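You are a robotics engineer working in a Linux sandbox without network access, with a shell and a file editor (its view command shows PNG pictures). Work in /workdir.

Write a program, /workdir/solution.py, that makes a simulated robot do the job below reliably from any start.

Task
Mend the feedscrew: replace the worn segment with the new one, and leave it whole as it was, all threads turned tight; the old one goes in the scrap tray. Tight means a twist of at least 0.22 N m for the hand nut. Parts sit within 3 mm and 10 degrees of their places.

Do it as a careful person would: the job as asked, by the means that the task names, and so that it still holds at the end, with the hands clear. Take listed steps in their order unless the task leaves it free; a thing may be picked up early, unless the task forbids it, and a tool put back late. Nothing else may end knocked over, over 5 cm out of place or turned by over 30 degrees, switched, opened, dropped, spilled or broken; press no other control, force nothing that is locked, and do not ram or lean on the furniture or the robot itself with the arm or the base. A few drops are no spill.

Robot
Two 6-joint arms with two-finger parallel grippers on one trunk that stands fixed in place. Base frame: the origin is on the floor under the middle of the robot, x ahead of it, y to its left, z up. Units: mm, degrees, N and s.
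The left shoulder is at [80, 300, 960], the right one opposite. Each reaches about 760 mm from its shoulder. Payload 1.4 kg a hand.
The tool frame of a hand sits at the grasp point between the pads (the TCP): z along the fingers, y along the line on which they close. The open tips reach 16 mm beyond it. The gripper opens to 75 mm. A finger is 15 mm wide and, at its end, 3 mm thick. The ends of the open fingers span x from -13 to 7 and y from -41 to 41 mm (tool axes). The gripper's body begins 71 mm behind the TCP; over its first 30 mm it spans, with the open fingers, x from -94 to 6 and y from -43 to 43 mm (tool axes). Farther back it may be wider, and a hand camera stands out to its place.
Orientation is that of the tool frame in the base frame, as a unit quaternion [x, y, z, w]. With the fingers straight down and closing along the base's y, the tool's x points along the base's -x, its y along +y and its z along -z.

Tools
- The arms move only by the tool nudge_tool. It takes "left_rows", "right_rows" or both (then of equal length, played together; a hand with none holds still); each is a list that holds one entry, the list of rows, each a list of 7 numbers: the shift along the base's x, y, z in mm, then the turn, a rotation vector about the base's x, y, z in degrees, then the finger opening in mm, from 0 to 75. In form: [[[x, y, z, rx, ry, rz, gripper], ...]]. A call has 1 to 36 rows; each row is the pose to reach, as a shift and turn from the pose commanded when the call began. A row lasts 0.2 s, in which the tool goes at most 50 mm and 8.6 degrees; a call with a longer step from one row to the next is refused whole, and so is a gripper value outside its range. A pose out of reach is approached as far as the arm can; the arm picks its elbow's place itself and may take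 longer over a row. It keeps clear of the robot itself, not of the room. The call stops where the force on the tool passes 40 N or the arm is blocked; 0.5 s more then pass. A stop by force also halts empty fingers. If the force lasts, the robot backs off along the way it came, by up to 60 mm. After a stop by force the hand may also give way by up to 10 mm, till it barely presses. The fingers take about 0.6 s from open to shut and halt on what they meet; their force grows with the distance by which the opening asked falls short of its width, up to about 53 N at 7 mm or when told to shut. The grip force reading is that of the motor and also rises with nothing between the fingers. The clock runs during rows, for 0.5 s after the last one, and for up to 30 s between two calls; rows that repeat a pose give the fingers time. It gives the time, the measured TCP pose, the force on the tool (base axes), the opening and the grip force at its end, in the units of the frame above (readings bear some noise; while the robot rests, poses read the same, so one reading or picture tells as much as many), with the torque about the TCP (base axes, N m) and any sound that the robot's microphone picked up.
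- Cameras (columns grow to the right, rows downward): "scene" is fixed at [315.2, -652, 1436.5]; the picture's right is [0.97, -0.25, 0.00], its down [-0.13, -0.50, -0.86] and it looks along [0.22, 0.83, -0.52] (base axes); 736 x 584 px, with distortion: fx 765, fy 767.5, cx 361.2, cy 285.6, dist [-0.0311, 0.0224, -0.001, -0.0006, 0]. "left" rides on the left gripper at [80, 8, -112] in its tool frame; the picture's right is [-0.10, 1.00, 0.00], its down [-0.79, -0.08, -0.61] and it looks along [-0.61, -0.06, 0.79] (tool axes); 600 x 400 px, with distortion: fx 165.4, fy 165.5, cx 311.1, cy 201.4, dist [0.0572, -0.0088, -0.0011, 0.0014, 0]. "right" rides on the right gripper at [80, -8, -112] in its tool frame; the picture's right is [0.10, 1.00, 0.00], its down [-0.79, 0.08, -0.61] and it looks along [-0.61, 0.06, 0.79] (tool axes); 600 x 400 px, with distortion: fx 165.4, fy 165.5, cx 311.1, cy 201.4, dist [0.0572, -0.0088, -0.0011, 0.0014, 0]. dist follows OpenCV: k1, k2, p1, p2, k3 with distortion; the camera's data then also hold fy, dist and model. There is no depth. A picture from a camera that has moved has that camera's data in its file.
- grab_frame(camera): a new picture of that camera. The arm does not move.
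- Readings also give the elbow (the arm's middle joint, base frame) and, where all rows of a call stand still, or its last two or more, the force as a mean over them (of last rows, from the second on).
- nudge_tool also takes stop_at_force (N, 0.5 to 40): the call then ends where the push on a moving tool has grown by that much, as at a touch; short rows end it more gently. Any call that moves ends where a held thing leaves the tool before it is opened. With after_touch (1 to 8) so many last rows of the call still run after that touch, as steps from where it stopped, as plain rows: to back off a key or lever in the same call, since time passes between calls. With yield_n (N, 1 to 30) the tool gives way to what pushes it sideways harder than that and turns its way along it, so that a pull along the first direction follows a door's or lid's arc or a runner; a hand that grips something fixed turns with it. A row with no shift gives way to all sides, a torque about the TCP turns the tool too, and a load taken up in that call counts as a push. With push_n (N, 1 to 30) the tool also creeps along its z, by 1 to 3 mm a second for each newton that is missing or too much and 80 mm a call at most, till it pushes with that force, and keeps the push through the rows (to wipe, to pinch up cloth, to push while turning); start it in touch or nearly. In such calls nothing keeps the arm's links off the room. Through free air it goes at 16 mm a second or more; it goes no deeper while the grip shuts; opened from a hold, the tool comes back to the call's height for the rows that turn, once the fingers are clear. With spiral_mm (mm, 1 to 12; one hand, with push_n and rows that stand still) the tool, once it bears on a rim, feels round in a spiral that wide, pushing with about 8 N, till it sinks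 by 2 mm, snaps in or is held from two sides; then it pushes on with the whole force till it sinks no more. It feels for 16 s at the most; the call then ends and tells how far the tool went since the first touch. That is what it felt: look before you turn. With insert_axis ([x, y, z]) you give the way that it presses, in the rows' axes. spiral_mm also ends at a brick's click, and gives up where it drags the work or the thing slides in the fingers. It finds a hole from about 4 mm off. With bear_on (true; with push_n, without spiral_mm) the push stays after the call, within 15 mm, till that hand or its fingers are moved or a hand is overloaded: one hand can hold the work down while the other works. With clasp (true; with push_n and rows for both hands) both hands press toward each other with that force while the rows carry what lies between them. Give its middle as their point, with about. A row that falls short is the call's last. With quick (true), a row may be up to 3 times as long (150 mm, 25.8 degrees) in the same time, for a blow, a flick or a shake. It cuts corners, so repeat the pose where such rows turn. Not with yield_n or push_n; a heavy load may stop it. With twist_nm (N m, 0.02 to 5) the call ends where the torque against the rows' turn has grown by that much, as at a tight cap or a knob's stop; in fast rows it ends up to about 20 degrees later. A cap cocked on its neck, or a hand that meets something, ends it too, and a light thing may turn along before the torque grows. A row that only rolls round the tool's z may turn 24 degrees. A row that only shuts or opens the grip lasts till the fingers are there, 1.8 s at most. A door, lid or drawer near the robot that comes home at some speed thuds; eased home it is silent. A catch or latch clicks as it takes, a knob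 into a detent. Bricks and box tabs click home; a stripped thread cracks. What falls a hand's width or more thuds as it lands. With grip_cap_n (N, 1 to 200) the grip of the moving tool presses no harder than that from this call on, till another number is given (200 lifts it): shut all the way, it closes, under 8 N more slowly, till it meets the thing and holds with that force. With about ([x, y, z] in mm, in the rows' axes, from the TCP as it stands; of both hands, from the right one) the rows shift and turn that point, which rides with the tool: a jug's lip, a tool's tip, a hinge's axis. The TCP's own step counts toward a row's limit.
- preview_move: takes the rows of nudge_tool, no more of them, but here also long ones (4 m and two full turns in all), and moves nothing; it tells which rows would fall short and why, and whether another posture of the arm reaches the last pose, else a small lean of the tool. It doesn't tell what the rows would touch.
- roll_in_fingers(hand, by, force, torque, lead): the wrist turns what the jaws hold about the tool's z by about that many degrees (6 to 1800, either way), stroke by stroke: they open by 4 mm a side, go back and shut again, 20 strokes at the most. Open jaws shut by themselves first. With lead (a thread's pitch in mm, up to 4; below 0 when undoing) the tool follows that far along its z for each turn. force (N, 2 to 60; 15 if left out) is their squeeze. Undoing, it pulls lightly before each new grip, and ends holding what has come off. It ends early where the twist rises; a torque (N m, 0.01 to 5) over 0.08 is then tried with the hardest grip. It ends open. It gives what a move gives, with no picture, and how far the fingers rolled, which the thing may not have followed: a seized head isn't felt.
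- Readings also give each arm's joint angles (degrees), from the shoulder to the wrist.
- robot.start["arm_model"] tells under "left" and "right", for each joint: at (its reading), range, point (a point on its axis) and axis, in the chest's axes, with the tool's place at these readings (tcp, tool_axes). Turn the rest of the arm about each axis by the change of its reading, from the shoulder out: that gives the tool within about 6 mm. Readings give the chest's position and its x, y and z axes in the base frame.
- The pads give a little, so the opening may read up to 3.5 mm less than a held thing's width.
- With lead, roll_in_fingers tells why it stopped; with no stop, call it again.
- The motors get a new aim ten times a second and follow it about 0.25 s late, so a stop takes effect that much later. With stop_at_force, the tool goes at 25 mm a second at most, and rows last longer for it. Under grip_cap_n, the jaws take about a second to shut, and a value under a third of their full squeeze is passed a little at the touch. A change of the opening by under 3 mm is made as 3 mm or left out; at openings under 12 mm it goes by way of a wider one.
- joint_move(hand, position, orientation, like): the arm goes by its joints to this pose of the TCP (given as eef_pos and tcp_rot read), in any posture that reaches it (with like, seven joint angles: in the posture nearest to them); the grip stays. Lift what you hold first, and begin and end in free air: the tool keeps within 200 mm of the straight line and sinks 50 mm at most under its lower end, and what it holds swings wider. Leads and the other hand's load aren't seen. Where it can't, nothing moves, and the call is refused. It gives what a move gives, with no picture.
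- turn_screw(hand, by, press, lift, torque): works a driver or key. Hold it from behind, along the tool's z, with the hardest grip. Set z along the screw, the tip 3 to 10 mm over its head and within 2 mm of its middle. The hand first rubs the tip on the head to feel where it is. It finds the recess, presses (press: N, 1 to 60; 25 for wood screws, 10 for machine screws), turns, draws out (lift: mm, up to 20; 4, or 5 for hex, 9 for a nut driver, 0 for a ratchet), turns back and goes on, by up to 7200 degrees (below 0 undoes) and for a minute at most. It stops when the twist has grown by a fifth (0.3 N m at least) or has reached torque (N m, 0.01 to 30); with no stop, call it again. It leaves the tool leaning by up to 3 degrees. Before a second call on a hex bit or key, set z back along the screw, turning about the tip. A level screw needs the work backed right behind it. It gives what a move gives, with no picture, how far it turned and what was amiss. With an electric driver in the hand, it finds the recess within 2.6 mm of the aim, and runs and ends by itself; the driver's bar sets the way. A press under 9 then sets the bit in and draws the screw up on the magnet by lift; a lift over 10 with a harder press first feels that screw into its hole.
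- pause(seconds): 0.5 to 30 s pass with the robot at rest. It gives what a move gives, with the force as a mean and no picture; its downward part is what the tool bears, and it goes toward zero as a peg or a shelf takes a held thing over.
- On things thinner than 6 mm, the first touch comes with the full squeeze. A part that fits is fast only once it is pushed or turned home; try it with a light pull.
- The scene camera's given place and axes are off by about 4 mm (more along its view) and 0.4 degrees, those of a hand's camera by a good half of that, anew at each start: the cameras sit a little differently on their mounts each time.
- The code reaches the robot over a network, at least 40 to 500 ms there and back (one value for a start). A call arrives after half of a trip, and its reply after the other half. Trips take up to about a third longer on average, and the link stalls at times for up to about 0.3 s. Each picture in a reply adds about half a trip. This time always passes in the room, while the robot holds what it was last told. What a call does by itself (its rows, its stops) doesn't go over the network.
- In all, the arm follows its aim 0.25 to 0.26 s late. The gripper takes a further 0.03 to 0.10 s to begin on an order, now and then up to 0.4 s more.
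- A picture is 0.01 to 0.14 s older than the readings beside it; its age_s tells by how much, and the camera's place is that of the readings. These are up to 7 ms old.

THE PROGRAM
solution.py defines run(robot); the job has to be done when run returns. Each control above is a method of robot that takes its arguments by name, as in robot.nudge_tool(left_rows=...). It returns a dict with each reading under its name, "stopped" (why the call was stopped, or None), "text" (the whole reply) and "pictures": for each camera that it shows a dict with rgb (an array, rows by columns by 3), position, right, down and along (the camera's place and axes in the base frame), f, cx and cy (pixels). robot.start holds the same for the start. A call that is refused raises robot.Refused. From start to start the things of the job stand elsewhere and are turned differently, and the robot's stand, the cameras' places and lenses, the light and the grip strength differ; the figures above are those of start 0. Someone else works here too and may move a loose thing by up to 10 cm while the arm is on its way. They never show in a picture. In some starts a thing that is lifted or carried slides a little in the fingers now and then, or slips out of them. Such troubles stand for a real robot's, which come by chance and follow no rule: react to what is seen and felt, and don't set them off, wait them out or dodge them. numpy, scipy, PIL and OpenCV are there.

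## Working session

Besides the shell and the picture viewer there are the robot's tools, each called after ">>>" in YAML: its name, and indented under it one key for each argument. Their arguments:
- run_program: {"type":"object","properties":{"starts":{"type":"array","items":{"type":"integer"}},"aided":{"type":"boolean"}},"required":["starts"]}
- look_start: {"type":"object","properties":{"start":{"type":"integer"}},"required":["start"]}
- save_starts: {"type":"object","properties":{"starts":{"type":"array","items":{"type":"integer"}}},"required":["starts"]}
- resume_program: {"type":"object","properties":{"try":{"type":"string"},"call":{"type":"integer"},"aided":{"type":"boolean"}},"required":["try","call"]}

Start 0 reads:
time_s: 0.0
left_eef_pos: [400.4, 299.8, 884.7]
left_tcp_rot: [0.007, 1.0, 0.006, 0.008]
left_contact_force: [0.0, -0.7, 0.0]
left_moment: [0.01, -0.01, -0.02]
left_width: 75.1
left_gripper_force: 0.1
left_joint angles: [0.4, 26.6, 0.0, 93.4, 59.1, 90.7, -0.4]
left_elbow: [198.0, 298.9, 1196.1]
right_eef_pos: [306.6, -303.5, 884.0]
right_tcp_rot: [0.001, 1.0, -0.006, 0.003]
right_contact_force: [0.3, -0.3, -1.0]
right_moment: [-0.02, 0.01, -0.01]
right_width: 75.1
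right_gripper_force: 0.2
right_joint angles: [-0.3, 7.9, 0.0, 118.5, 53.2, 90.7, -0.2]
right_elbow: [116.0, -299.8, 1222.0]
chest position: [-0.2, -0.1, 959.9]
chest axes: [[1.0, 0.0, 0.0], [0.0, 1.0, 0.0], [0.0, 0.0, 1.0]]
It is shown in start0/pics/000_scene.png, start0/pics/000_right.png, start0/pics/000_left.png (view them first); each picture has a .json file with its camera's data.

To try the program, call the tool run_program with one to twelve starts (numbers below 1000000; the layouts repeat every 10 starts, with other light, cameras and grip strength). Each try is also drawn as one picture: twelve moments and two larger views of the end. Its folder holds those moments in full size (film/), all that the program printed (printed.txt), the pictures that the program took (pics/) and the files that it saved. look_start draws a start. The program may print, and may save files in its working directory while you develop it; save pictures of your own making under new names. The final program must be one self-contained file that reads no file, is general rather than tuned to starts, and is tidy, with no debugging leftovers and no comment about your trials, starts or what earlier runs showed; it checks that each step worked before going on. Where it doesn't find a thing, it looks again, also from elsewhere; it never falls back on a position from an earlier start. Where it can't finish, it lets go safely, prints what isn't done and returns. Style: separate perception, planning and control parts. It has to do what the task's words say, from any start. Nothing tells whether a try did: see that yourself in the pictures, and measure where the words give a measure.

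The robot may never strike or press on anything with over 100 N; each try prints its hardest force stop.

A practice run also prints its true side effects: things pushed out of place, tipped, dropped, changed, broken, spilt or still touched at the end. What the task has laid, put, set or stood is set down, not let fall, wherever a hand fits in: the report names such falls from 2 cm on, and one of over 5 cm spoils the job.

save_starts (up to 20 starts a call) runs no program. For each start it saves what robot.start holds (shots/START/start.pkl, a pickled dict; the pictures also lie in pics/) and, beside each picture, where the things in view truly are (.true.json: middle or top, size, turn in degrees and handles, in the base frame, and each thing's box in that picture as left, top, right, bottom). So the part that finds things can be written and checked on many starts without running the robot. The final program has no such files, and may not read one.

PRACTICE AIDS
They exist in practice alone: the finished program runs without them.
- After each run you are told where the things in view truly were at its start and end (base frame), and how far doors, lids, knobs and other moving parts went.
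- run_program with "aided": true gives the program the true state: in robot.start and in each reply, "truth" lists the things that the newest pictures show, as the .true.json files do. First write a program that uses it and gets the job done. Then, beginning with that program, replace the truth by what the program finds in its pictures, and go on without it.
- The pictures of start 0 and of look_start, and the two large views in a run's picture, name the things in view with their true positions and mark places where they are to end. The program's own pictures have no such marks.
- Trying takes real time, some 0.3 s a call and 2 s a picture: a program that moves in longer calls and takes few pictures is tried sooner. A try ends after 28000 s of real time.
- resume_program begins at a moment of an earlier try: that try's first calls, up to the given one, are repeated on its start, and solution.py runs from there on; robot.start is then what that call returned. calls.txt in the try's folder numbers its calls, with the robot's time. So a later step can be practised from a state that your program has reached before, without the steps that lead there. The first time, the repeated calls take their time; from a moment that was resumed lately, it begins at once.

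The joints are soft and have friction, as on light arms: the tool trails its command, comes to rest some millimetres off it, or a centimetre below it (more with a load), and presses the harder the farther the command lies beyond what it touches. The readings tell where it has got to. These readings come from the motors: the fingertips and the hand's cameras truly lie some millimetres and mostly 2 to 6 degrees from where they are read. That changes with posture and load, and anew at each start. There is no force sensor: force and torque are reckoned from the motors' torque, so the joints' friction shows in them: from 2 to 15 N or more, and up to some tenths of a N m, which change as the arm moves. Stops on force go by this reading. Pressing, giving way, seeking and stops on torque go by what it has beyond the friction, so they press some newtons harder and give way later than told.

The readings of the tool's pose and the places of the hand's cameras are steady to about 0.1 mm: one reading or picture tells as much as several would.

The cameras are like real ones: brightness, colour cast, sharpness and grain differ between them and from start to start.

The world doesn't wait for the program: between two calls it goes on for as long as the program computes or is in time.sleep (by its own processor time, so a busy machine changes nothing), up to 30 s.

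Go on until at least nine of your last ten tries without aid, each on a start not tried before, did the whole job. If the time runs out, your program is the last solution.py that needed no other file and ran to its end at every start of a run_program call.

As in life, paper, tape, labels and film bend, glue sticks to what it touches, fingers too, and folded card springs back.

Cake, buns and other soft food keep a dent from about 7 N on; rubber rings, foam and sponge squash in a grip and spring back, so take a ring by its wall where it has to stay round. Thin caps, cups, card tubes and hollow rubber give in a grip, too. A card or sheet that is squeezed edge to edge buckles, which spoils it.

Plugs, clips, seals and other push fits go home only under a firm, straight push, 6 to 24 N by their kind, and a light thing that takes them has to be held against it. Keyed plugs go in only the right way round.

```bash
cd /workdir; ls -laR . | head -50; cat start0/pics/*.json; nproc; free -g; python3 -c "import cv2, scipy, numpy; print(cv2.__version__, scipy.__version__, numpy.__version__)"
```

```text
.:
total 16
drwxr-xr-x  4 agent agent 4096 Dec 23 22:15 .
drwxr-xr-x 22 root  root  4096 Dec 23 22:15 ..
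drwxr-xr-x  2 agent agent 4096 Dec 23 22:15 pics
drwxr-xr-x  3 agent agent 4096 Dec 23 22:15 start0

./pics:
total 8
drwxr-xr-x 2 agent agent 4096 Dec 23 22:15 .
drwxr-xr-x 4 agent agent 4096 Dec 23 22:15 ..

./start0:
total 12
drwxr-xr-x 3 agent agent 4096 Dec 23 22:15 .
drwxr-xr-x 4 agent agent 4096 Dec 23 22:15 ..
drwxr-xr-x 2 agent agent 4096 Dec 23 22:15 pics

./start0/pics:
total 1280
drwxr-xr-x 2 agent agent   4096 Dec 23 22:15 .
drwxr-xr-x 3 agent agent   4096 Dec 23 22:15 ..
-rw-r--r-- 1 agent agent    275 Jan  1  1970 000_left.json
-rw-r--r-- 1 agent agent 361740 Jan  1  1970 000_left.png
-rw-r--r-- 1 agent agent    275 Jan  1  1970 000_right.json
-rw-r--r-- 1 agent agent 272594 Jan  1  1970 000_right.png
-rw-r--r-- 1 agent agent    276 Jan  1  1970 000_scene.json
-rw-r--r-- 1 agent agent 647511 Jan  1  1970 000_scene.png
{"position": [319.9, 306.6, 994.7], "right": [0.1104, 0.9938, 0.0128], "down": [0.7757, -0.0942, 0.6241], "along": [0.6214, -0.0589, -0.7812], "f": 165.4, "cx": 311.1, "cy": 201.4, "fy": 165.5, "dist": [0.0572, -0.0088, -0.0011, 0.0014, 0], "model": "radial", "age_s": 0.081}{"position": [225.9, -309.4, 995.3], "right": [-0.0963, 0.9952, -0.0132], "down": [0.7829, 0.084, 0.6163], "along": [0.6145, 0.0491, -0.7873], "f": 165.4, "cx": 311.1, "cy": 201.4, "fy": 165.5, "dist": [0.0572, -0.0088, -0.0011, 0.0014, 0], "model": "radial", "age_s": 0.083}{"position": [315.2, -652.0, 1436.5], "right": [0.9673, -0.2536, 0.0], "down": [-0.1308, -0.4989, -0.8567], "along": [0.2172, 0.8287, -0.5158], "f": 765.0, "cx": 361.2, "cy": 285.6, "fy": 767.5, "dist": [-0.0311, 0.0224, -0.001, -0.0006, 0], "model": "radial", "age_s": 0.084}2
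               total        used        free      shared  buff/cache   available
Mem:               3           0           3           0           0           3
Swap:              0           0           0
4.12.0 1.16.1 2.3.5
```

View /workdir/start0/pics/000_scene.png

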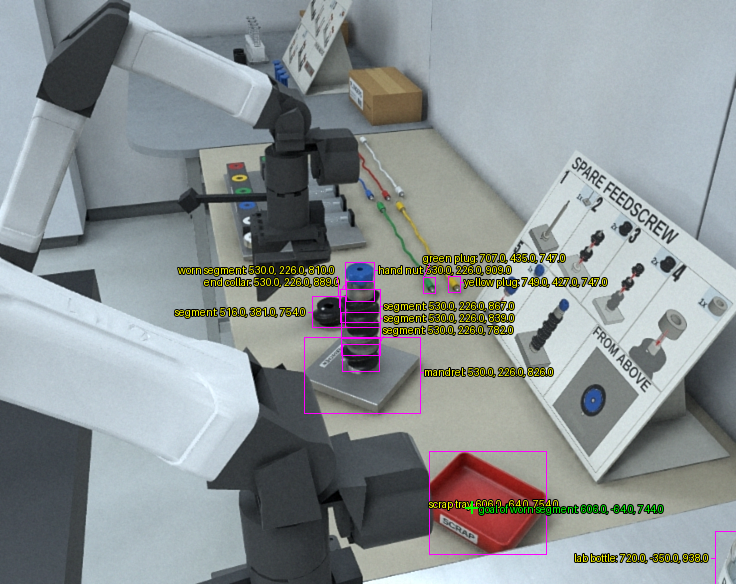

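View /workdir/start0/pics/000_right.png

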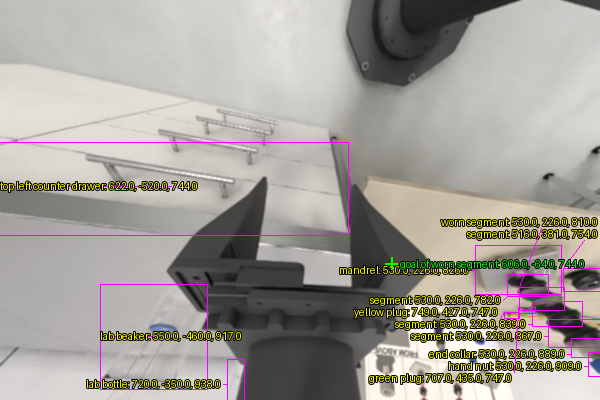

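View /workdir/start0/pics/000_left.png

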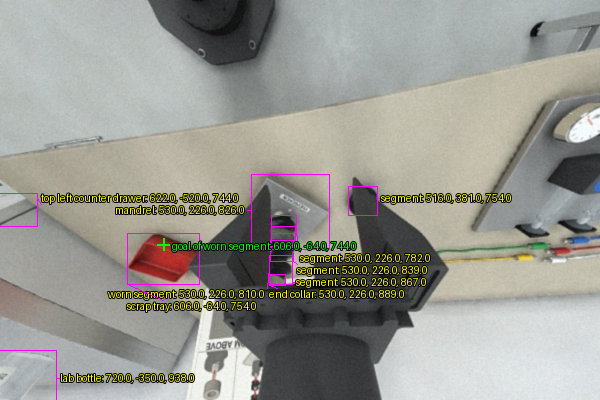

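>>> save_starts:
  starts: [0,1,2,3,4,5,6,7,8,9,10,11,12,13,14,15,16,17,18,19]

```text
shots/0: start.pkl, pics/000_scene.true.json, pics/000_right.true.json, pics/000_left.true.json
shots/1: start.pkl, pics/000_scene.true.json, pics/000_right.true.json, pics/000_left.true.json
shots/2: start.pkl, pics/000_scene.true.json, pics/000_right.true.json, pics/000_left.true.json
shots/3: start.pkl, pics/000_scene.true.json, pics/000_right.true.json, pics/000_left.true.json
shots/4: start.pkl, pics/000_scene.true.json, pics/000_right.true.json, pics/000_left.true.json
shots/5: start.pkl, pics/000_scene.true.json, pics/000_right.true.json, pics/000_left.true.json
shots/6: start.pkl, pics/000_scene.true.json, pics/000_right.true.json, pics/000_left.true.json
shots/7: start.pkl, pics/000_scene.true.json, pics/000_right.true.json, pics/000_left.true.json
shots/8: start.pkl, pics/000_scene.true.json, pics/000_right.true.json, pics/000_left.true.json
shots/9: start.pkl, pics/000_scene.true.json, pics/000_right.true.json, pics/000_left.true.json
shots/10: start.pkl, pics/000_scene.true.json, pics/000_right.true.json, pics/000_left.true.json
shots/11: start.pkl, pics/000_scene.true.json, pics/000_right.true.json, pics/000_left.true.json
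shots/12: start.pkl, pics/000_scene.true.json, pics/000_right.true.json, pics/000_left.true.json
shots/13: start.pkl, pics/000_scene.true.json, pics/000_right.true.json, pics/000_left.true.json
shots/14: start.pkl, pics/000_scene.true.json, pics/000_right.true.json, pics/000_left.true.json
shots/15: start.pkl, pics/000_scene.true.json, pics/000_right.true.json, pics/000_left.true.json
shots/16: start.pkl, pics/000_scene.true.json, pics/000_right.true.json, pics/000_left.true.json
shots/17: start.pkl, pics/000_scene.true.json, pics/000_right.true.json, pics/000_left.true.json
shots/18: start.pkl, pics/000_scene.true.json, pics/000_right.true.json, pics/000_left.true.json
shots/19: start.pkl, pics/000_scene.true.json, pics/000_right.true.json, pics/000_left.true.json
```

```bash
cd /workdir; ls -R shots/0; cat shots/0/pics/000_scene.true.json; echo; python3 -c "
import pickle
d=pickle.load(open('shots/0/start.pkl','rb'))
for k,v in d.items():
    if k=='pictures':
        for c,p in v.items():
            print(c,{a:(b if a!='rgb' else b.shape) for a,b in p.items()})
    else: print(k,':',v)
"
```

```text
shots/0:
pics
start.pkl

shots/0/pics:
000_left.json
000_left.png
000_left.true.json
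000_right.json
000_right.png
000_right.true.json
000_scene.json
000_scene.png
000_scene.true.json
{"time_s": 0.0, "things": [{"name": "mandrel", "centre": [530.0, 226.0, 826.0], "size": [130.0, 130.0, 172.0], "yaw": -134.0, "tilt": 0, "foot_top_z": [740.0, 912.0], "box": [304, 337, 420, 413]}, {"name": "segment", "centre": [530.0, 226.0, 782.0], "size": [54.0, 54.0, 28.0], "yaw": -134.0, "tilt": 0, "foot_top_z": [768.0, 796.0], "box": [342, 344, 379, 371]}, {"name": "segment", "centre": [516.0, 381.0, 754.0], "size": [54.0, 54.0, 28.0], "yaw": -58.0, "tilt": 0, "foot_top_z": [740.0, 768.0], "box": [312, 296, 345, 327]}, {"name": "segment", "centre": [530.0, 226.0, 839.0], "size": [54.0, 54.0, 28.0], "yaw": -134.0, "tilt": 0, "foot_top_z": [825.0, 853.0], "box": [341, 312, 380, 338]}, {"name": "segment", "centre": [530.0, 226.0, 867.0], "size": [54.0, 54.0, 28.0], "yaw": -134.0, "tilt": 0, "foot_top_z": [853.0, 881.0], "box": [340, 289, 380, 322]}, {"name": "end collar", "centre": [530.0, 226.0, 889.0], "size": [38.0, 38.0, 16.0], "yaw": -134.0, "tilt": 0, "foot_top_z": [881.0, 897.0], "box": [346, 281, 374, 301]}, {"name": "hand nut", "centre": [530.0, 226.0, 909.0], "size": [38.0, 37.0, 24.0], "yaw": -134.0, "tilt": 0, "foot_top_z": [897.0, 921.0], "box": [345, 262, 374, 289]}, {"name": "worn segment", "centre": [530.0, 226.0, 810.0], "size": [54.0, 54.0, 28.0], "yaw": -134.0, "tilt": 0, "foot_top_z": [796.0, 825.0], "box": [341, 327, 380, 355]}, {"name": "scrap tray", "top": [606.0, -64.0, 744.0], "size": [114.0, 94.0], "yaw": -53.0}, {"name": "lab beaker", "centre": [550.0, -460.0, 917.0], "size": [75.0, 71.0, 95.0], "yaw": -90.0, "tilt": 0, "foot_top_z": [870.0, 965.0]}, {"name": "green plug", "centre": [707.0, 435.0, 747.0], "size": [14.0, 14.0, 46.0], "yaw": -180.0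, "tilt": 90, "foot_top_z": [739.0, 755.0], "box": [423, 277, 435, 293]}, {"name": "yellow plug", "centre": [749.0, 427.0, 747.0], "size": [14.0, 14.0, 46.0], "yaw": 0.0, "tilt": 90, "foot_top_z": [739.0, 755.0], "box": [448, 276, 460, 292]}, {"name": "top left counter drawer", "centre": [622.0, -520.0, 744.0], "handles": [[390.0, -520.0, 761.0]], "moves": "slides", "axis": [-1.0, 0.0, 0.0], "now": 0.0, "shut_open": [0.0, 445.0]}, {"name": "scrap tray", "centre": [606.0, -64.0, 754.0], "size": [120.0, 100.0, 28.0], "yaw": -53.0, "tilt": 0, "foot_top_z": [740.0, 768.0], "box": [429, 451, 546, 554]}, {"name": "lab bottle", "centre": [720.0, -350.0, 938.0], "size": [70.0, 70.0, 136.0], "yaw": -90.0, "tilt": 0, "foot_top_z": [870.0, 1006.0], "box": [715, 531, 741, 587]}]}
stopped : None
text : time_s: 0.0
left_eef_pos: [400.4, 299.8, 884.7]
left_tcp_rot: [0.007, 1.0, 0.006, 0.008]
left_contact_force: [0.0, -0.7, 0.0]
left_moment: [0.01, -0.01, -0.02]
left_width: 75.1
left_gripper_force: 0.1
left_joint angles: [0.4, 26.6, 0.0, 93.4, 59.1, 90.7, -0.4]
left_elbow: [198.0, 298.9, 1196.1]
right_eef_pos: [306.6, -303.5, 884.0]
right_tcp_rot: [0.001, 1.0, -0.006, 0.003]
right_contact_force: [0.3, -0.3, -1.0]
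right_moment: [-0.02, 0.01, -0.01]
right_width: 75.1
right_gripper_force: 0.2
right_joint angles: [-0.3, 7.9, 0.0, 118.5, 53.2, 90.7, -0.2]
right_elbow: [116.0, -299.8, 1222.0]
chest position: [-0.2, -0.1, 959.9]
chest axes: [[1.0, 0.0, 0.0], [0.0, 1.0, 0.0], [0.0, 0.0, 1.0]]
time_s : 0.0
left_eef_pos : [400.4, 299.8, 884.7]
left_tcp_rot : [0.007, 1.0, 0.006, 0.008]
left_contact_force : [0.0, -0.7, 0.0]
left_moment : [0.01, -0.01, -0.02]
left_width : 75.1
left_gripper_force : 0.1
left_joint angles : [0.4, 26.6, 0.0, 93.4, 59.1, 90.7, -0.4]
left_elbow : [198.0, 298.9, 1196.1]
right_eef_pos : [306.6, -303.5, 884.0]
right_tcp_rot : [0.001, 1.0, -0.006, 0.003]
right_contact_force : [0.3, -0.3, -1.0]
right_moment : [-0.02, 0.01, -0.01]
right_width : 75.1
right_gripper_force : 0.2
right_joint angles : [-0.3, 7.9, 0.0, 118.5, 53.2, 90.7, -0.2]
right_elbow : [116.0, -299.8, 1222.0]
chest position : [-0.2, -0.1, 959.9]
chest axes : [[1.0, 0.0, 0.0], [0.0, 1.0, 0.0], [0.0, 0.0, 1.0]]
scene {'position': array([ 315.2, -652. , 1436.5]), 'right': array([ 0.9673, -0.2536,  0.    ]), 'down': array([-0.1308, -0.4989, -0.8567]), 'along': array([ 0.2172,  0.8287, -0.5158]), 'f': 765.0, 'cx': 361.2, 'cy': 285.6, 'fy': 767.5, 'dist': array([-0.0311,  0.0224, -0.001 , -0.0006,  0.    ]), 'model': 'radial', 'age_s': 0.084, 'rgb': (584, 736, 3)}
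right {'position': array([ 225.9, -309.4,  995.3]), 'right': array([-0.0963,  0.9952, -0.0132]), 'down': array([0.7829, 0.084 , 0.6163]), 'along': array([ 0.6145,  0.0491, -0.7873]), 'f': 165.4, 'cx': 311.1, 'cy': 201.4, 'fy': 165.5, 'dist': array([ 0.0572, -0.0088, -0.0011,  0.0014,  0.    ]), 'model': 'radial', 'age_s': 0.083, 'rgb': (400, 600, 3)}
left {'position': array([319.9, 306.6, 994.7]), 'right': array([0.1104, 0.9938, 0.0128]), 'down': array([ 0.7757, -0.0942,  0.6241]), 'along': array([ 0.6214, -0.0589, -0.7812]), 'f': 165.4, 'cx': 311.1, 'cy': 201.4, 'fy': 165.5, 'dist': array([ 0.0572, -0.0088, -0.0011,  0.0014,  0.    ]), 'model': 'radial', 'age_s': 0.081, 'rgb': (400, 600, 3)}
arm_model : {'left': {'at': [0.38, 26.61, 0.0, 93.37, 59.07, 90.66, -0.4], 'range': [[-148.0, 173.0], [-88.0, 118.0], [0.0, 0.0], [2.0, 175.0], [-88.0, 88.0], [2.0, 178.0], [-118.0, 118.0]], 'point': [[60.0, 300.0, -40.9], [80.0, 299.8, 0.0], [80.0, 299.8, 0.0], [198.2, 299.0, 236.0], [440.4, 297.4, 165.6], [481.2, 297.2, 92.3], [442.3, 297.8, 56.3]], 'axis': [[0.0, 0.0, -1.0], [0.0067, 1.0, 0.0], [0.0, 0.0, 0.0], [0.0067, 1.0, 0.0], [0.0067, 1.0, 0.0], [0.9998, -0.0067, 0.0166], [-0.0167, -0.0114, 0.9998]], 'slides': [False, False, False, False, False, False, False], 'tcp': [400.4, 299.9, -75.4], 'tool_axes': [[-0.9998, 0.0138, -0.0165], [0.0136, 0.9998, 0.0116], [0.0167, 0.0114, -0.9998]]}, 'right': {'at': [-0.32, 7.86, 0.0, 118.52, 53.22, 90.71, -0.22], 'range': [[-148.0, 173.0], [-88.0, 118.0], [0.0, 0.0], [2.0, 175.0], [-88.0, 88.0], [2.0, 178.0], [-118.0, 118.0]], 'point': [[60.0, -300.0, -40.9], [80.0, -300.1, 0.0], [80.0, -300.1, 0.0], [116.1, -300.3, 261.5], [348.9, -301.6, 164.5], [389.0, -301.8, 90.8], [349.7, -302.1, 55.2]], 'axis': [[0.0, 0.0, 1.0], [0.0056, 1.0, 0.0],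 [0.0, 0.0, 0.0], [0.0056, 1.0, 0.0], [0.0056, 1.0, 0.0], [-1.0, 0.0056, -0.007], [0.0069, -0.0124, -0.9999]], 'slides': [False, False, False, False, False, False, False], 'tcp': [306.6, -303.6, -76.1], 'tool_axes': [[-1.0, 0.0018, -0.0069], [0.0019, 0.9999, -0.0124], [0.0069, -0.0124, -0.9999]]}}
```

```bash
cd /workdir; mkdir -p v; python3 -c "
import cv2, numpy as np
ims=[cv2.imread(f'shots/{i}/pics/000_scene.png') for i in range(10)]
print([im.shape for im in ims])
for k in range(3):
    sub=ims[4*k:4*k+4]
    while len(sub)<4: sub.append(np.zeros_like(ims[0]))
    sub=[cv2.resize(s,(736,584)) for s in sub]
    cv2.imwrite(f'v/m{k}.png',np.vstack([np.hstack(sub[:2]),np.hstack(sub[2:])]))
"
```

```text
[(584, 736, 3), (584, 736, 3), (584, 736, 3), (584, 736, 3), (584, 736, 3), (584, 736, 3), (584, 736, 3), (584, 736, 3), (584, 736, 3), (584, 736, 3)]
```

View /workdir/v/m0.png

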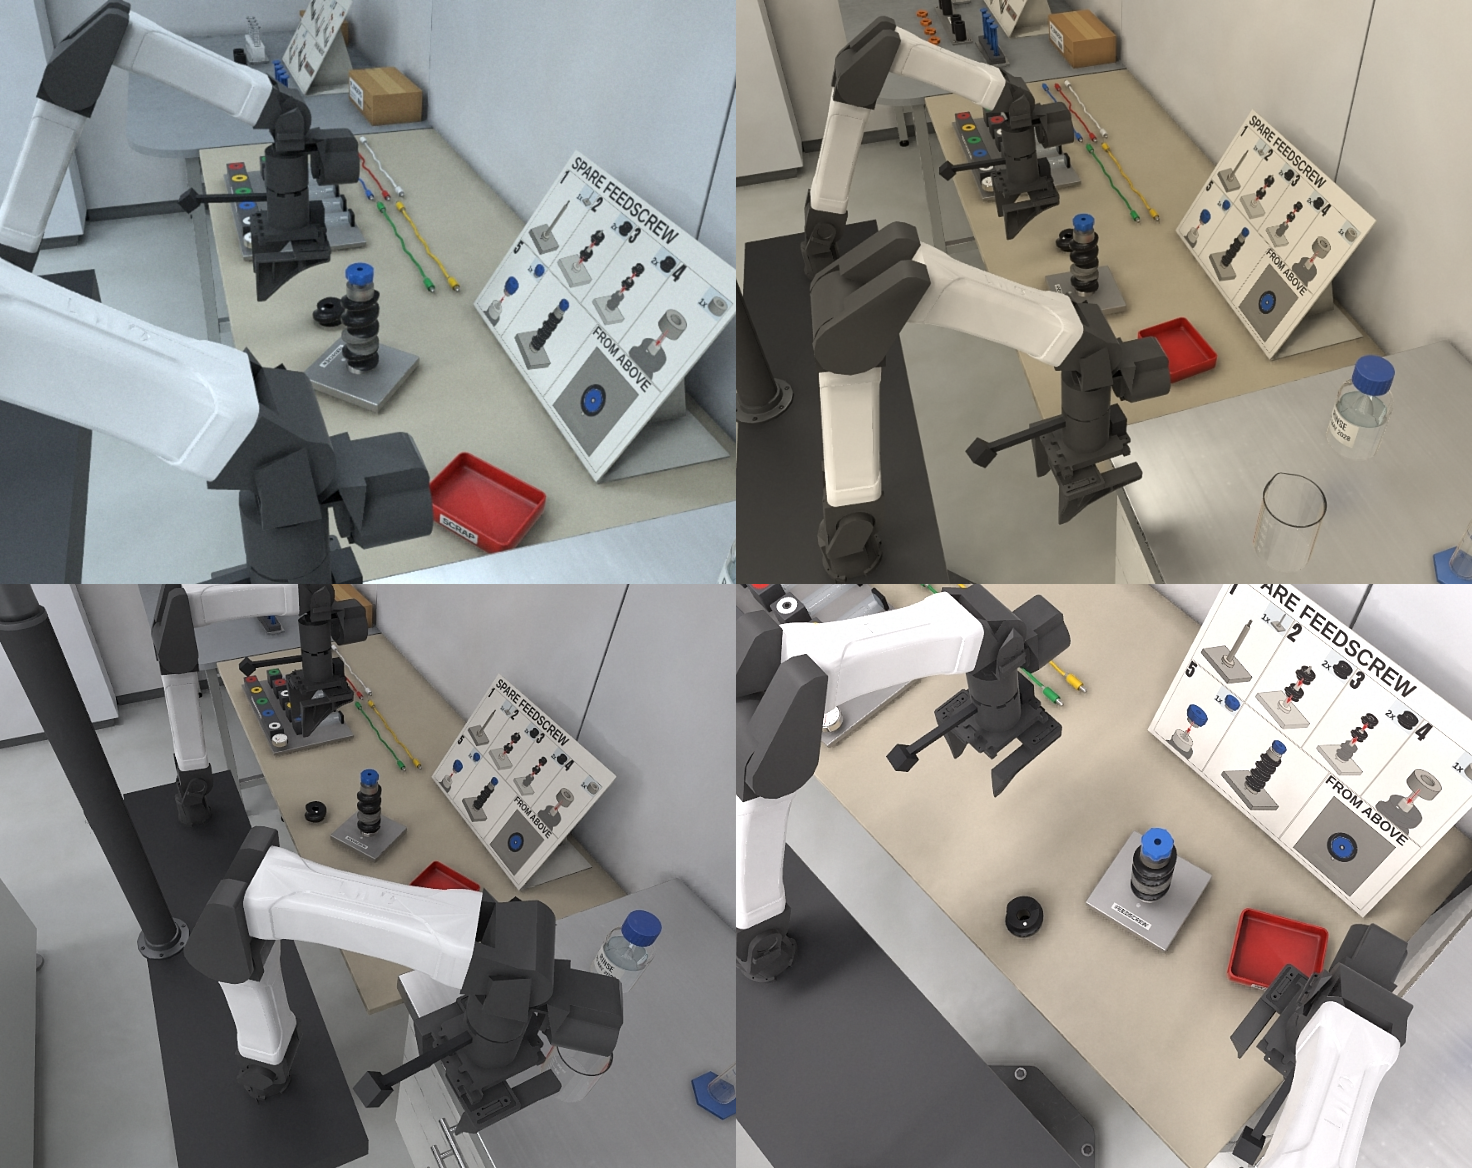

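View /workdir/v/m1.png

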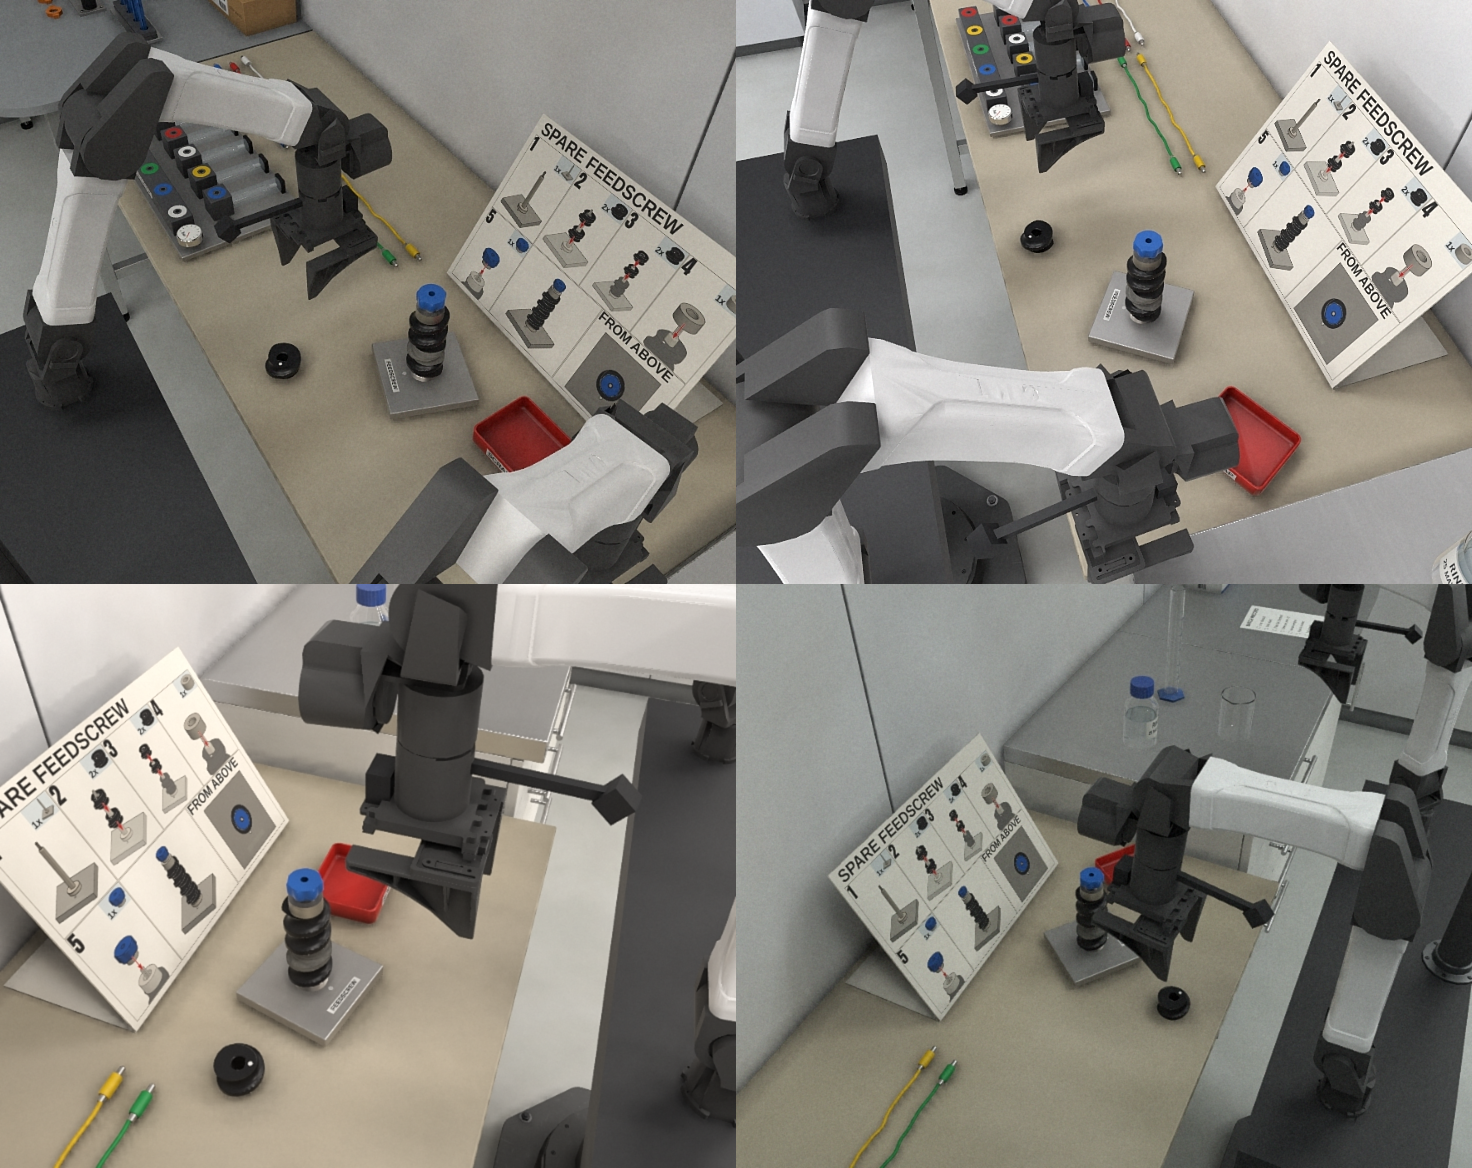

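View /workdir/v/m2.png

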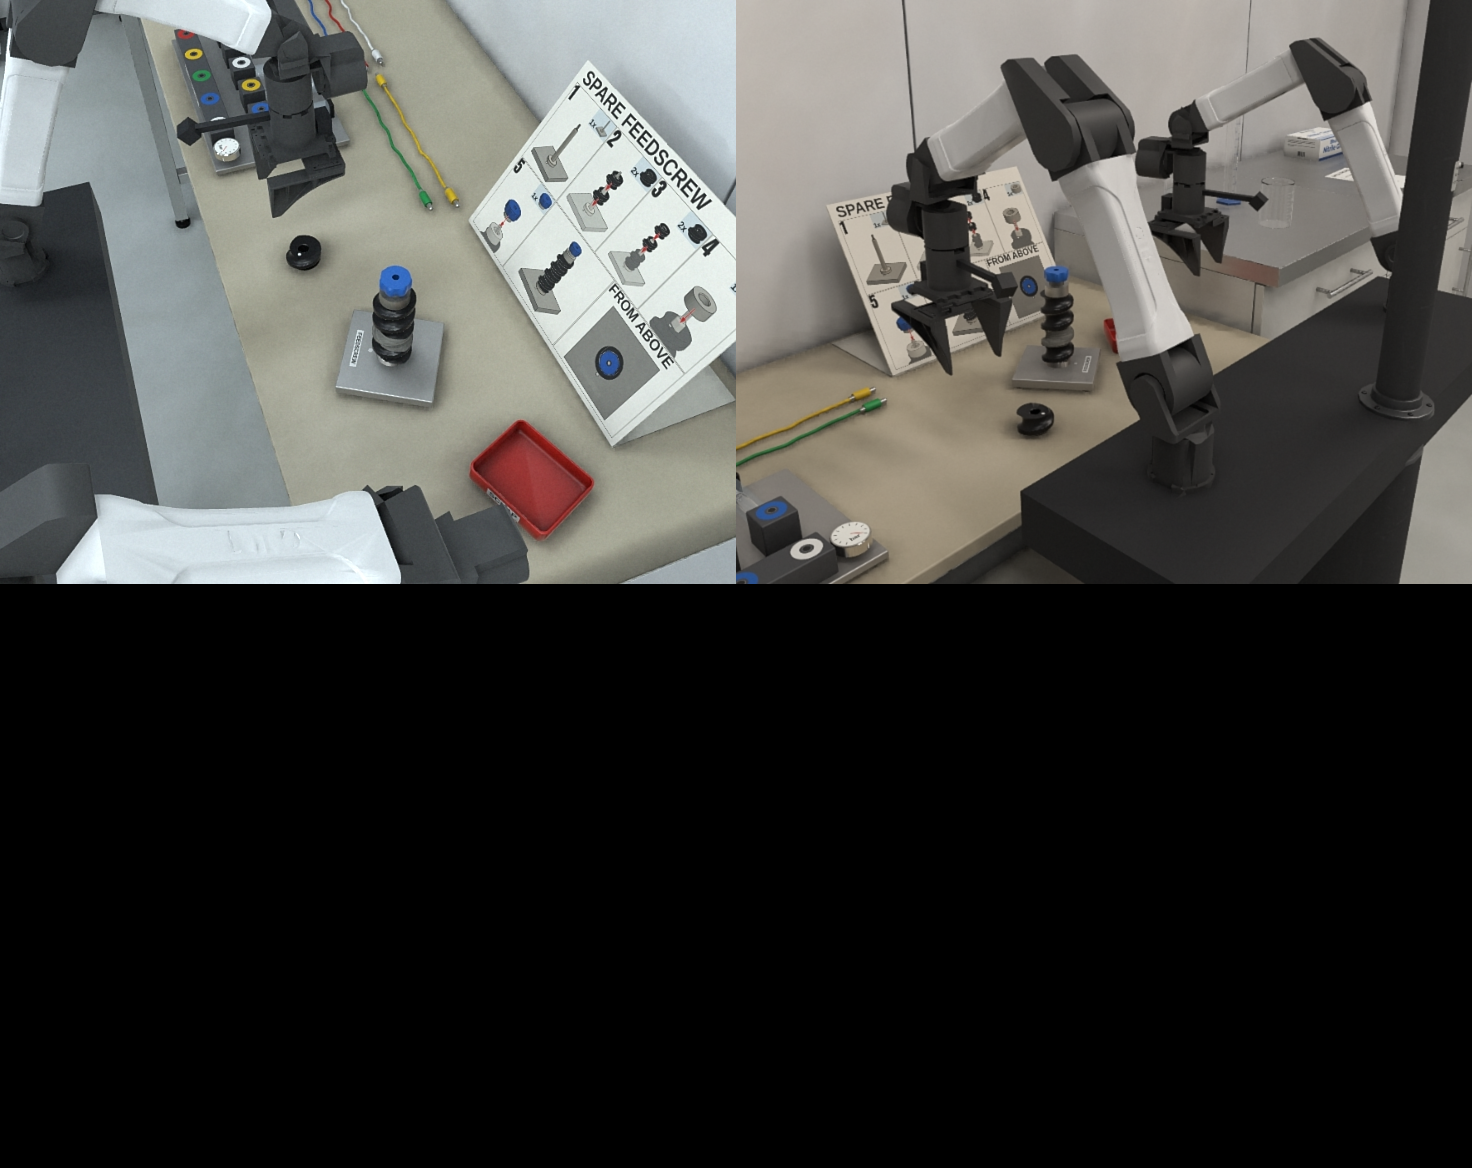

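```bash
cd /workdir; python3 -c "
import json,pickle
for i in range(20):
    T={}
    d=pickle.load(open(f'shots/{i}/start.pkl','rb'))
    print('---',i,'cam',d['pictures']['scene']['position'],d['pictures']['scene']['f'],'L',d['left_eef_pos'],'R',d['right_eef_pos'],'chest',d['chest position'])
    if i>=12: continue
    seen=set()
    for c in ['scene','left','right']:
        t=json.load(open(f'shots/{i}/pics/000_{c}.true.json'))
        for th in t['things']:
            if 'centre' not in th: continue
            k=(th['name'],tuple(th['centre']))
            if k in seen: continue
            seen.add(k)
            if th['name'] in('mandrel','segment','worn segment','end collar','hand nut','scrap tray'):
                print('   ',c,th['name'],th['centre'],th.get('size'),th.get('yaw'),th.get('foot_top_z'))
"
```

```text
--- 0 cam [ 315.2 -652.  1436.5] 765.0 L [400.4, 299.8, 884.7] R [306.6, -303.5, 884.0] chest [-0.2, -0.1, 959.9]
    scene mandrel [530.0, 226.0, 826.0] [130.0, 130.0, 172.0] -134.0 [740.0, 912.0]
    scene segment [530.0, 226.0, 782.0] [54.0, 54.0, 28.0] -134.0 [768.0, 796.0]
    scene segment [516.0, 381.0, 754.0] [54.0, 54.0, 28.0] -58.0 [740.0, 768.0]
    scene segment [530.0, 226.0, 839.0] [54.0, 54.0, 28.0] -134.0 [825.0, 853.0]
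    scene segment [530.0, 226.0, 867.0] [54.0, 54.0, 28.0] -134.0 [853.0, 881.0]
    scene end collar [530.0, 226.0, 889.0] [38.0, 38.0, 16.0] -134.0 [881.0, 897.0]
    scene hand nut [530.0, 226.0, 909.0] [38.0, 37.0, 24.0] -134.0 [897.0, 921.0]
    scene worn segment [530.0, 226.0, 810.0] [54.0, 54.0, 28.0] -134.0 [796.0, 825.0]
    scene scrap tray [606.0, -64.0, 754.0] [120.0, 100.0, 28.0] -53.0 [740.0, 768.0]
--- 1 cam [ 173.5 -876.6 1681. ] 765.0 L [390.9, 298.1, 891.2] R [309.0, -304.3, 884.4] chest [-0.1, -0.0, 960.3]
    scene mandrel [517.0, 212.0, 826.0] [130.0, 130.0, 172.0] -93.0 [740.0, 912.0]
    scene segment [517.0, 212.0, 782.0] [54.0, 54.0, 28.0] -93.0 [768.0, 796.0]
    scene segment [536.0, 382.0, 754.0] [54.0, 54.0, 28.0] -64.0 [740.0, 768.0]
    scene segment [517.0, 212.0, 839.0] [54.0, 54.0, 28.0] -93.0 [825.0, 853.0]
    scene segment [517.0, 212.0, 867.0] [54.0, 54.0, 28.0] -93.0 [853.0, 881.0]
    scene end collar [517.0, 212.0, 889.0] [38.0, 38.0, 16.0] -93.0 [881.0, 897.0]
    scene hand nut [517.0, 212.0, 909.0] [38.0, 37.0, 24.0] -93.0 [897.0, 921.0]
    scene worn segment [517.0, 212.0, 810.0] [54.0, 54.0, 28.0] -93.0 [796.0, 825.0]
    scene scrap tray [621.0, 6.0, 754.0] [120.0, 100.0, 28.0] -83.0 [740.0, 768.0]
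--- 2 cam [  73.  -642.3 1630.7] 547.6 L [307.2, 300.7, 1033.2] R [237.0, -463.7, 1034.4] chest [0.0, 0.1, 960.0]
    scene mandrel [426.0, 221.0, 826.0] [130.0, 130.0, 172.0] -58.0 [740.0, 912.0]
    scene segment [426.0, 221.0, 782.0] [54.0, 54.0, 28.0] -58.0 [768.0, 796.0]
    scene segment [331.0, 330.0, 754.0] [54.0, 54.0, 28.0] 175.0 [740.0, 768.0]
    scene segment [426.0, 221.0, 839.0] [54.0, 54.0, 28.0] -58.0 [824.0, 853.0]
    scene segment [426.0, 221.0, 867.0] [54.0, 54.0, 28.0] -58.0 [853.0, 881.0]
    scene end collar [426.0, 221.0, 889.0] [38.0, 38.0, 16.0] -58.0 [881.0, 897.0]
    scene hand nut [426.0, 221.0, 909.0] [38.0, 37.0, 24.0] -58.0 [897.0, 921.0]
    scene worn segment [426.0, 221.0, 810.0] [54.0, 54.0, 28.0] -58.0 [796.0, 825.0]
--- 3 cam [ 178.8 -152.9 1750.5] 760.6 L [401.7, 299.2, 888.1] R [382.2, -222.0, 886.5] chest [-0.1, -0.0, 960.1]
    scene mandrel [482.0, 56.0, 826.0] [130.0, 130.0, 172.0] -77.0 [740.0, 912.0]
    scene segment [482.0, 56.0, 782.0] [54.0, 54.0, 28.0] -77.0 [768.0, 796.0]
    scene segment [330.0, 147.0, 754.0] [54.0, 54.0, 28.0] -33.0 [740.0, 768.0]
    scene segment [482.0, 56.0, 839.0] [54.0, 54.0, 28.0] -77.0 [825.0, 853.0]
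    scene segment [482.0, 56.0, 867.0] [54.0, 54.0, 28.0] -77.0 [853.0, 881.0]
    scene end collar [482.0, 56.0, 889.0] [38.0, 38.0, 16.0] -77.0 [881.0, 897.0]
    scene hand nut [482.0, 56.0, 909.0] [38.0, 37.0, 24.0] -77.0 [897.0, 921.0]
    scene worn segment [482.0, 56.0, 810.0] [54.0, 54.0, 28.0] -77.0 [796.0, 825.0]
    scene scrap tray [538.0, -131.0, 754.0] [120.0, 100.0, 28.0] -61.0 [740.0, 768.0]
--- 4 cam [  86.2 -378.8 1638.1] 753.3 L [398.7, 304.4, 886.4] R [389.7, -221.5, 885.4] chest [0.1, 0.0, 960.0]
    scene mandrel [517.0, 151.0, 826.0] [130.0, 130.0, 172.0] -110.0 [740.0, 912.0]
    scene segment [517.0, 151.0, 782.0] [54.0, 54.0, 28.0] -110.0 [768.0, 796.0]
    scene segment [347.0, 271.0, 754.0] [54.0, 54.0, 28.0] -40.0 [740.0, 768.0]
    scene segment [517.0, 151.0, 839.0] [54.0, 54.0, 28.0] -110.0 [825.0, 853.0]
    scene segment [517.0, 151.0, 867.0] [54.0, 54.0, 28.0] -110.0 [853.0, 881.0]
    scene end collar [517.0, 151.0, 889.0] [38.0, 38.0, 16.0] -110.0 [881.0, 897.0]
    scene hand nut [517.0, 151.0, 909.0] [38.0, 37.0, 24.0] -110.0 [897.0, 921.0]
    scene worn segment [517.0, 151.0, 810.0] [54.0, 54.0, 28.0] -110.0 [796.0, 825.0]
    scene scrap tray [567.0, -25.0, 754.0] [120.0, 100.0, 28.0] -86.0 [740.0, 768.0]
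--- 5 cam [ 257.1 -524.9 1614.9] 701.1 L [399.5, 296.0, 885.7] R [307.2, -297.5, 884.2] chest [-0.0, -0.1, 960.1]
    scene mandrel [493.0, 38.0, 826.0] [130.0, 130.0, 172.0] -124.0 [740.0, 912.0]
    scene segment [493.0, 38.0, 782.0] [54.0, 54.0, 28.0] -124.0 [768.0, 796.0]
    scene segment [376.0, 230.0, 754.0] [54.0, 54.0, 28.0] -62.0 [740.0, 768.0]
    scene segment [493.0, 38.0, 839.0] [54.0, 54.0, 28.0] -124.0 [825.0, 853.0]
    scene segment [493.0, 38.0, 867.0] [54.0, 54.0, 28.0] -124.0 [853.0, 881.0]
    scene end collar [493.0, 38.0, 889.0] [38.0, 38.0, 16.0] -124.0 [881.0, 897.0]
    scene hand nut [493.0, 38.0, 909.0] [38.0, 37.0, 24.0] -124.0 [897.0, 921.0]
    scene worn segment [493.0, 38.0, 810.0] [54.0, 54.0, 28.0] -124.0 [796.0, 825.0]
    scene scrap tray [556.0, -192.0, 754.0] [120.0, 100.0, 28.0] -59.0 [740.0, 768.0]
--- 6 cam [ 253.6  743.8 1451.6] 733.5 L [306.4, 299.8, 1032.9] R [244.7, -470.0, 1034.5] chest [-0.1, 0.0, 960.0]
    scene mandrel [498.0, 225.0, 826.0] [130.0, 130.0, 172.0] -102.0 [740.0, 912.0]
    scene segment [498.0, 225.0, 782.0] [54.0, 54.0, 28.0] -102.0 [768.0, 796.0]
    scene segment [523.0, 367.0, 754.0] [54.0, 54.0, 28.0] -76.0 [740.0, 768.0]
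    scene segment [498.0, 225.0, 839.0] [54.0, 54.0, 28.0] -102.0 [825.0, 853.0]
    scene segment [498.0, 225.0, 867.0] [54.0, 54.0, 28.0] -102.0 [853.0, 881.0]
    scene end collar [498.0, 225.0, 889.0] [38.0, 38.0, 16.0] -102.0 [881.0, 897.0]
    scene hand nut [498.0, 225.0, 909.0] [38.0, 37.0, 24.0] -102.0 [897.0, 921.0]
    scene worn segment [498.0, 225.0, 810.0] [54.0, 54.0, 28.0] -102.0 [796.0, 825.0]
    scene scrap tray [508.0, 44.0, 754.0] [120.0, 100.0, 28.0] -89.0 [740.0, 768.0]
--- 7 cam [ 124.7  933.4 1754.6] 765.0 L [306.3, 303.6, 1032.7] R [240.3, -460.5, 1033.5] chest [-0.2, -0.1, 960.0]
    scene mandrel [514.0, 114.0, 826.0] [130.0, 130.0, 172.0] -38.0 [740.0, 912.0]
    scene segment [514.0, 114.0, 782.0] [54.0, 54.0, 28.0] -38.0 [768.0, 796.0]
    scene segment [340.0, 171.0, 754.0] [54.0, 54.0, 28.0] -28.0 [740.0, 768.0]
    scene segment [514.0, 114.0, 839.0] [54.0, 54.0, 28.0] -38.0 [825.0, 853.0]
    scene segment [514.0, 114.0, 867.0] [54.0, 54.0, 28.0] -38.0 [853.0, 881.0]
    scene end collar [514.0, 114.0, 889.0] [38.0, 38.0, 16.0] -38.0 [881.0, 897.0]
    scene hand nut [514.0, 114.0, 909.0] [38.0, 37.0, 24.0] -38.0 [897.0, 921.0]
    scene worn segment [514.0, 114.0, 810.0] [54.0, 54.0, 28.0] -38.0 [796.0, 825.0]
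--- 8 cam [ 264.7 -461.  1621. ] 765.0 L [398.4, 302.2, 884.7] R [307.2, -303.6, 884.0] chest [-0.1, 0.0, 960.1]
    scene mandrel [495.0, 71.0, 826.0] [130.0, 130.0, 172.0] -120.0 [740.0, 912.0]
    scene segment [495.0, 71.0, 782.0] [54.0, 54.0, 28.0] -120.0 [768.0, 796.0]
    scene segment [435.0, 284.0, 754.0] [54.0, 54.0, 28.0] -43.0 [740.0, 768.0]
    scene segment [495.0, 71.0, 839.0] [54.0, 54.0, 28.0] -120.0 [825.0, 853.0]
    scene segment [495.0, 71.0, 867.0] [54.0, 54.0, 28.0] -120.0 [853.0, 881.0]
    scene end collar [495.0, 71.0, 889.0] [38.0, 38.0, 16.0] -120.0 [881.0, 897.0]
    scene hand nut [495.0, 71.0, 909.0] [38.0, 37.0, 24.0] -120.0 [897.0, 921.0]
    scene worn segment [495.0, 71.0, 810.0] [54.0, 54.0, 28.0] -120.0 [796.0, 825.0]
    scene scrap tray [590.0, -153.0, 754.0] [120.0, 100.0, 28.0] -67.0 [740.0, 768.0]
--- 9 cam [-333.6  863.  1324.1] 765.0 L [399.3, 299.3, 886.4] R [390.9, -224.8, 885.1] chest [0.0, -0.0, 960.1]
    scene mandrel [486.0, 59.0, 826.0] [130.0, 130.0, 172.0] -53.0 [740.0, 912.0]
    scene segment [486.0, 59.0, 782.0] [54.0, 54.0, 28.0] -53.0 [768.0, 796.0]
    scene segment [384.0, 207.0, 754.0] [54.0, 54.0, 28.0] -74.0 [740.0, 768.0]
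    scene segment [486.0, 59.0, 839.0] [54.0, 54.0, 28.0] -53.0 [825.0, 853.0]
    scene segment [486.0, 59.0, 867.0] [54.0, 54.0, 28.0] -53.0 [853.0, 881.0]
    scene end collar [486.0, 59.0, 889.0] [38.0, 38.0, 16.0] -53.0 [881.0, 897.0]
    scene hand nut [486.0, 59.0, 909.0] [38.0, 37.0, 24.0] -53.0 [897.0, 921.0]
    scene worn segment [486.0, 59.0, 810.0] [54.0, 54.0, 28.0] -53.0 [796.0, 825.0]
    scene scrap tray [464.0, -129.0, 754.0] [120.0, 100.0, 28.0] -127.0 [740.0, 768.0]
--- 10 cam [ 292.2 -590.6 1509.7] 765.0 L [400.4, 300.1, 884.6] R [306.4, -303.6, 883.9] chest [-0.2, 0.1, 960.0]
    scene mandrel [530.0, 226.0, 826.0] [130.0, 130.0, 172.0] -134.0 [740.0, 912.0]
    scene segment [530.0, 226.0, 782.0] [54.0, 54.0, 28.0] -134.0 [768.0, 796.0]
    scene segment [516.0, 381.0, 754.0] [54.0, 54.0, 28.0] -58.0 [740.0, 768.0]
    scene segment [530.0, 226.0, 839.0] [54.0, 54.0, 28.0] -134.0 [825.0, 853.0]
    scene segment [530.0, 226.0, 867.0] [54.0, 54.0, 28.0] -134.0 [853.0, 881.0]
    scene end collar [530.0, 226.0, 889.0] [38.0, 38.0, 16.0] -134.0 [881.0, 897.0]
    scene hand nut [530.0, 226.0, 909.0] [38.0, 37.0, 24.0] -134.0 [897.0, 921.0]
    scene worn segment [530.0, 226.0, 810.0] [54.0, 54.0, 28.0] -134.0 [796.0, 825.0]
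    scene scrap tray [606.0, -64.0, 754.0] [120.0, 100.0, 28.0] -53.0 [740.0, 768.0]
--- 11 cam [  95.4 -439.2 1549.7] 524.6 L [391.2, 302.2, 889.3] R [309.4, -303.6, 884.3] chest [-0.2, 0.0, 959.9]
    scene mandrel [517.0, 212.0, 826.0] [130.0, 130.0, 172.0] -93.0 [740.0, 912.0]
    scene segment [517.0, 212.0, 782.0] [54.0, 54.0, 28.0] -93.0 [768.0, 796.0]
    scene segment [536.0, 382.0, 754.0] [54.0, 54.0, 28.0] -64.0 [740.0, 768.0]
    scene segment [517.0, 212.0, 839.0] [54.0, 54.0, 28.0] -93.0 [825.0, 853.0]
    scene segment [517.0, 212.0, 867.0] [54.0, 54.0, 28.0] -93.0 [853.0, 881.0]
    scene end collar [517.0, 212.0, 889.0] [38.0, 38.0, 16.0] -93.0 [881.0, 897.0]
    scene hand nut [517.0, 212.0, 909.0] [38.0, 37.0, 24.0] -93.0 [897.0, 921.0]
    scene worn segment [517.0, 212.0, 810.0] [54.0, 54.0, 28.0] -93.0 [796.0, 825.0]
    scene scrap tray [621.0, 6.0, 754.0] [120.0, 100.0, 28.0] -83.0 [740.0, 768.0]
--- 12 cam [  87.7  997.4 1652.5] 765.0 L [307.1, 299.7, 1033.5] R [237.0, -463.7, 1034.9] chest [-0.1, -0.1, 960.0]
--- 13 cam [-234.3 1020.5 1204.2] 765.0 L [401.5, 300.4, 887.3] R [381.3, -223.8, 887.0] chest [0.0, -0.0, 960.0]
--- 14 cam [  41.2 -344.2 1639.2] 755.9 L [398.6, 299.9, 886.0] R [390.4, -224.1, 885.3] chest [0.1, 0.0, 960.0]
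--- 15 cam [ 107.3 -717.3 1873.4] 765.0 L [398.9, 300.3, 885.0] R [307.2, -298.4, 884.3] chest [-0.1, 0.1, 960.0]
--- 16 cam [-217.8 -923.7 2220.7] 765.0 L [306.4, 300.4, 1031.8] R [245.8, -468.2, 1033.1] chest [0.0, -0.2, 959.9]
--- 17 cam [  40.9 -519.6 1752.8] 556.8 L [306.3, 298.0, 1033.1] R [237.4, -464.0, 1034.4] chest [-0.0, 0.2, 959.9]
--- 18 cam [ 276.4 -519.2 1575. ] 697.2 L [398.1, 302.5, 884.8] R [307.0, -300.0, 884.3] chest [-0.0, -0.1, 960.0]
--- 19 cam [-132.1 -503.9 1848.1] 765.0 L [399.4, 299.5, 886.8] R [391.1, -224.7, 885.1] chest [-0.1, 0.0, 959.9]
```

```bash
cd /workdir; cat > crop.py <<'E'
import cv2, numpy as np, json, sys
def box(i,name,n=0,cam='scene'):
    t=json.load(open(f'shots/{i}/pics/000_{cam}.true.json'))
    l=[th for th in t['things'] if th['name']==name and 'box' in th]
    return l
tiles=[];tiles2=[]
for i in [0,3,4,5,6,8,9,10,13,14,18,19]:
    im=cv2.imread(f'shots/{i}/pics/000_scene.png')
    b=box(i,'mandrel')[0]['box']; n=box(i,'hand nut')[0]['box']
    cx=(b[0]+b[2])//2; cy=(n[1]+b[3])//2; r=max(b[3]-n[1],b[2]-b[0])//2+5
    c=cv2.getRectSubPix(im,(2*r,2*r),(cx,cy))
    tiles.append(cv2.resize(c,(480,480),interpolation=cv2.INTER_CUBIC))
    s=[t for t in box(i,'segment') if t['centre'][2]<760]
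    if s:
        b=s[0]['box'];cx=(b[0]+b[2])//2; cy=(b[1]+b[3])//2; r=max(b[3]-b[1],b[2]-b[0])//2+6
        c=cv2.getRectSubPix(im,(2*r,2*r),(cx,cy))
        c=(255*(c/255.)**0.55).astype(np.uint8)
        c=cv2.resize(c,(360,360),interpolation=cv2.INTER_CUBIC)
        cv2.putText(c,f"{i} yaw {s[0]['yaw']}",(5,20),0,0.6,(0,0,255),2)
        tiles2.append(c)
cv2.imwrite('v/a.png',np.vstack([np.hstack(tiles[k:k+3]) for k in (0,3)]))
cv2.imwrite('v/a2.png',np.vstack([np.hstack(tiles[k:k+3]) for k in (6,9)]))
while len(tiles2)<12: tiles2.append(tiles2[0]*0)
cv2.imwrite('v/b.png',np.vstack([np.hstack(tiles2[k:k+4]) for k in (0,4,8)]))
im=cv2.imread('shots/3/pics/000_scene.png')[0:340,400:736]
cv2.imwrite('v/c.png',cv2.resize(im,None,fx=4,fy=4,interpolation=cv2.INTER_CUBIC))
E
python3 crop.py
```

```text
(no output)
```

View /workdir/v/a.png

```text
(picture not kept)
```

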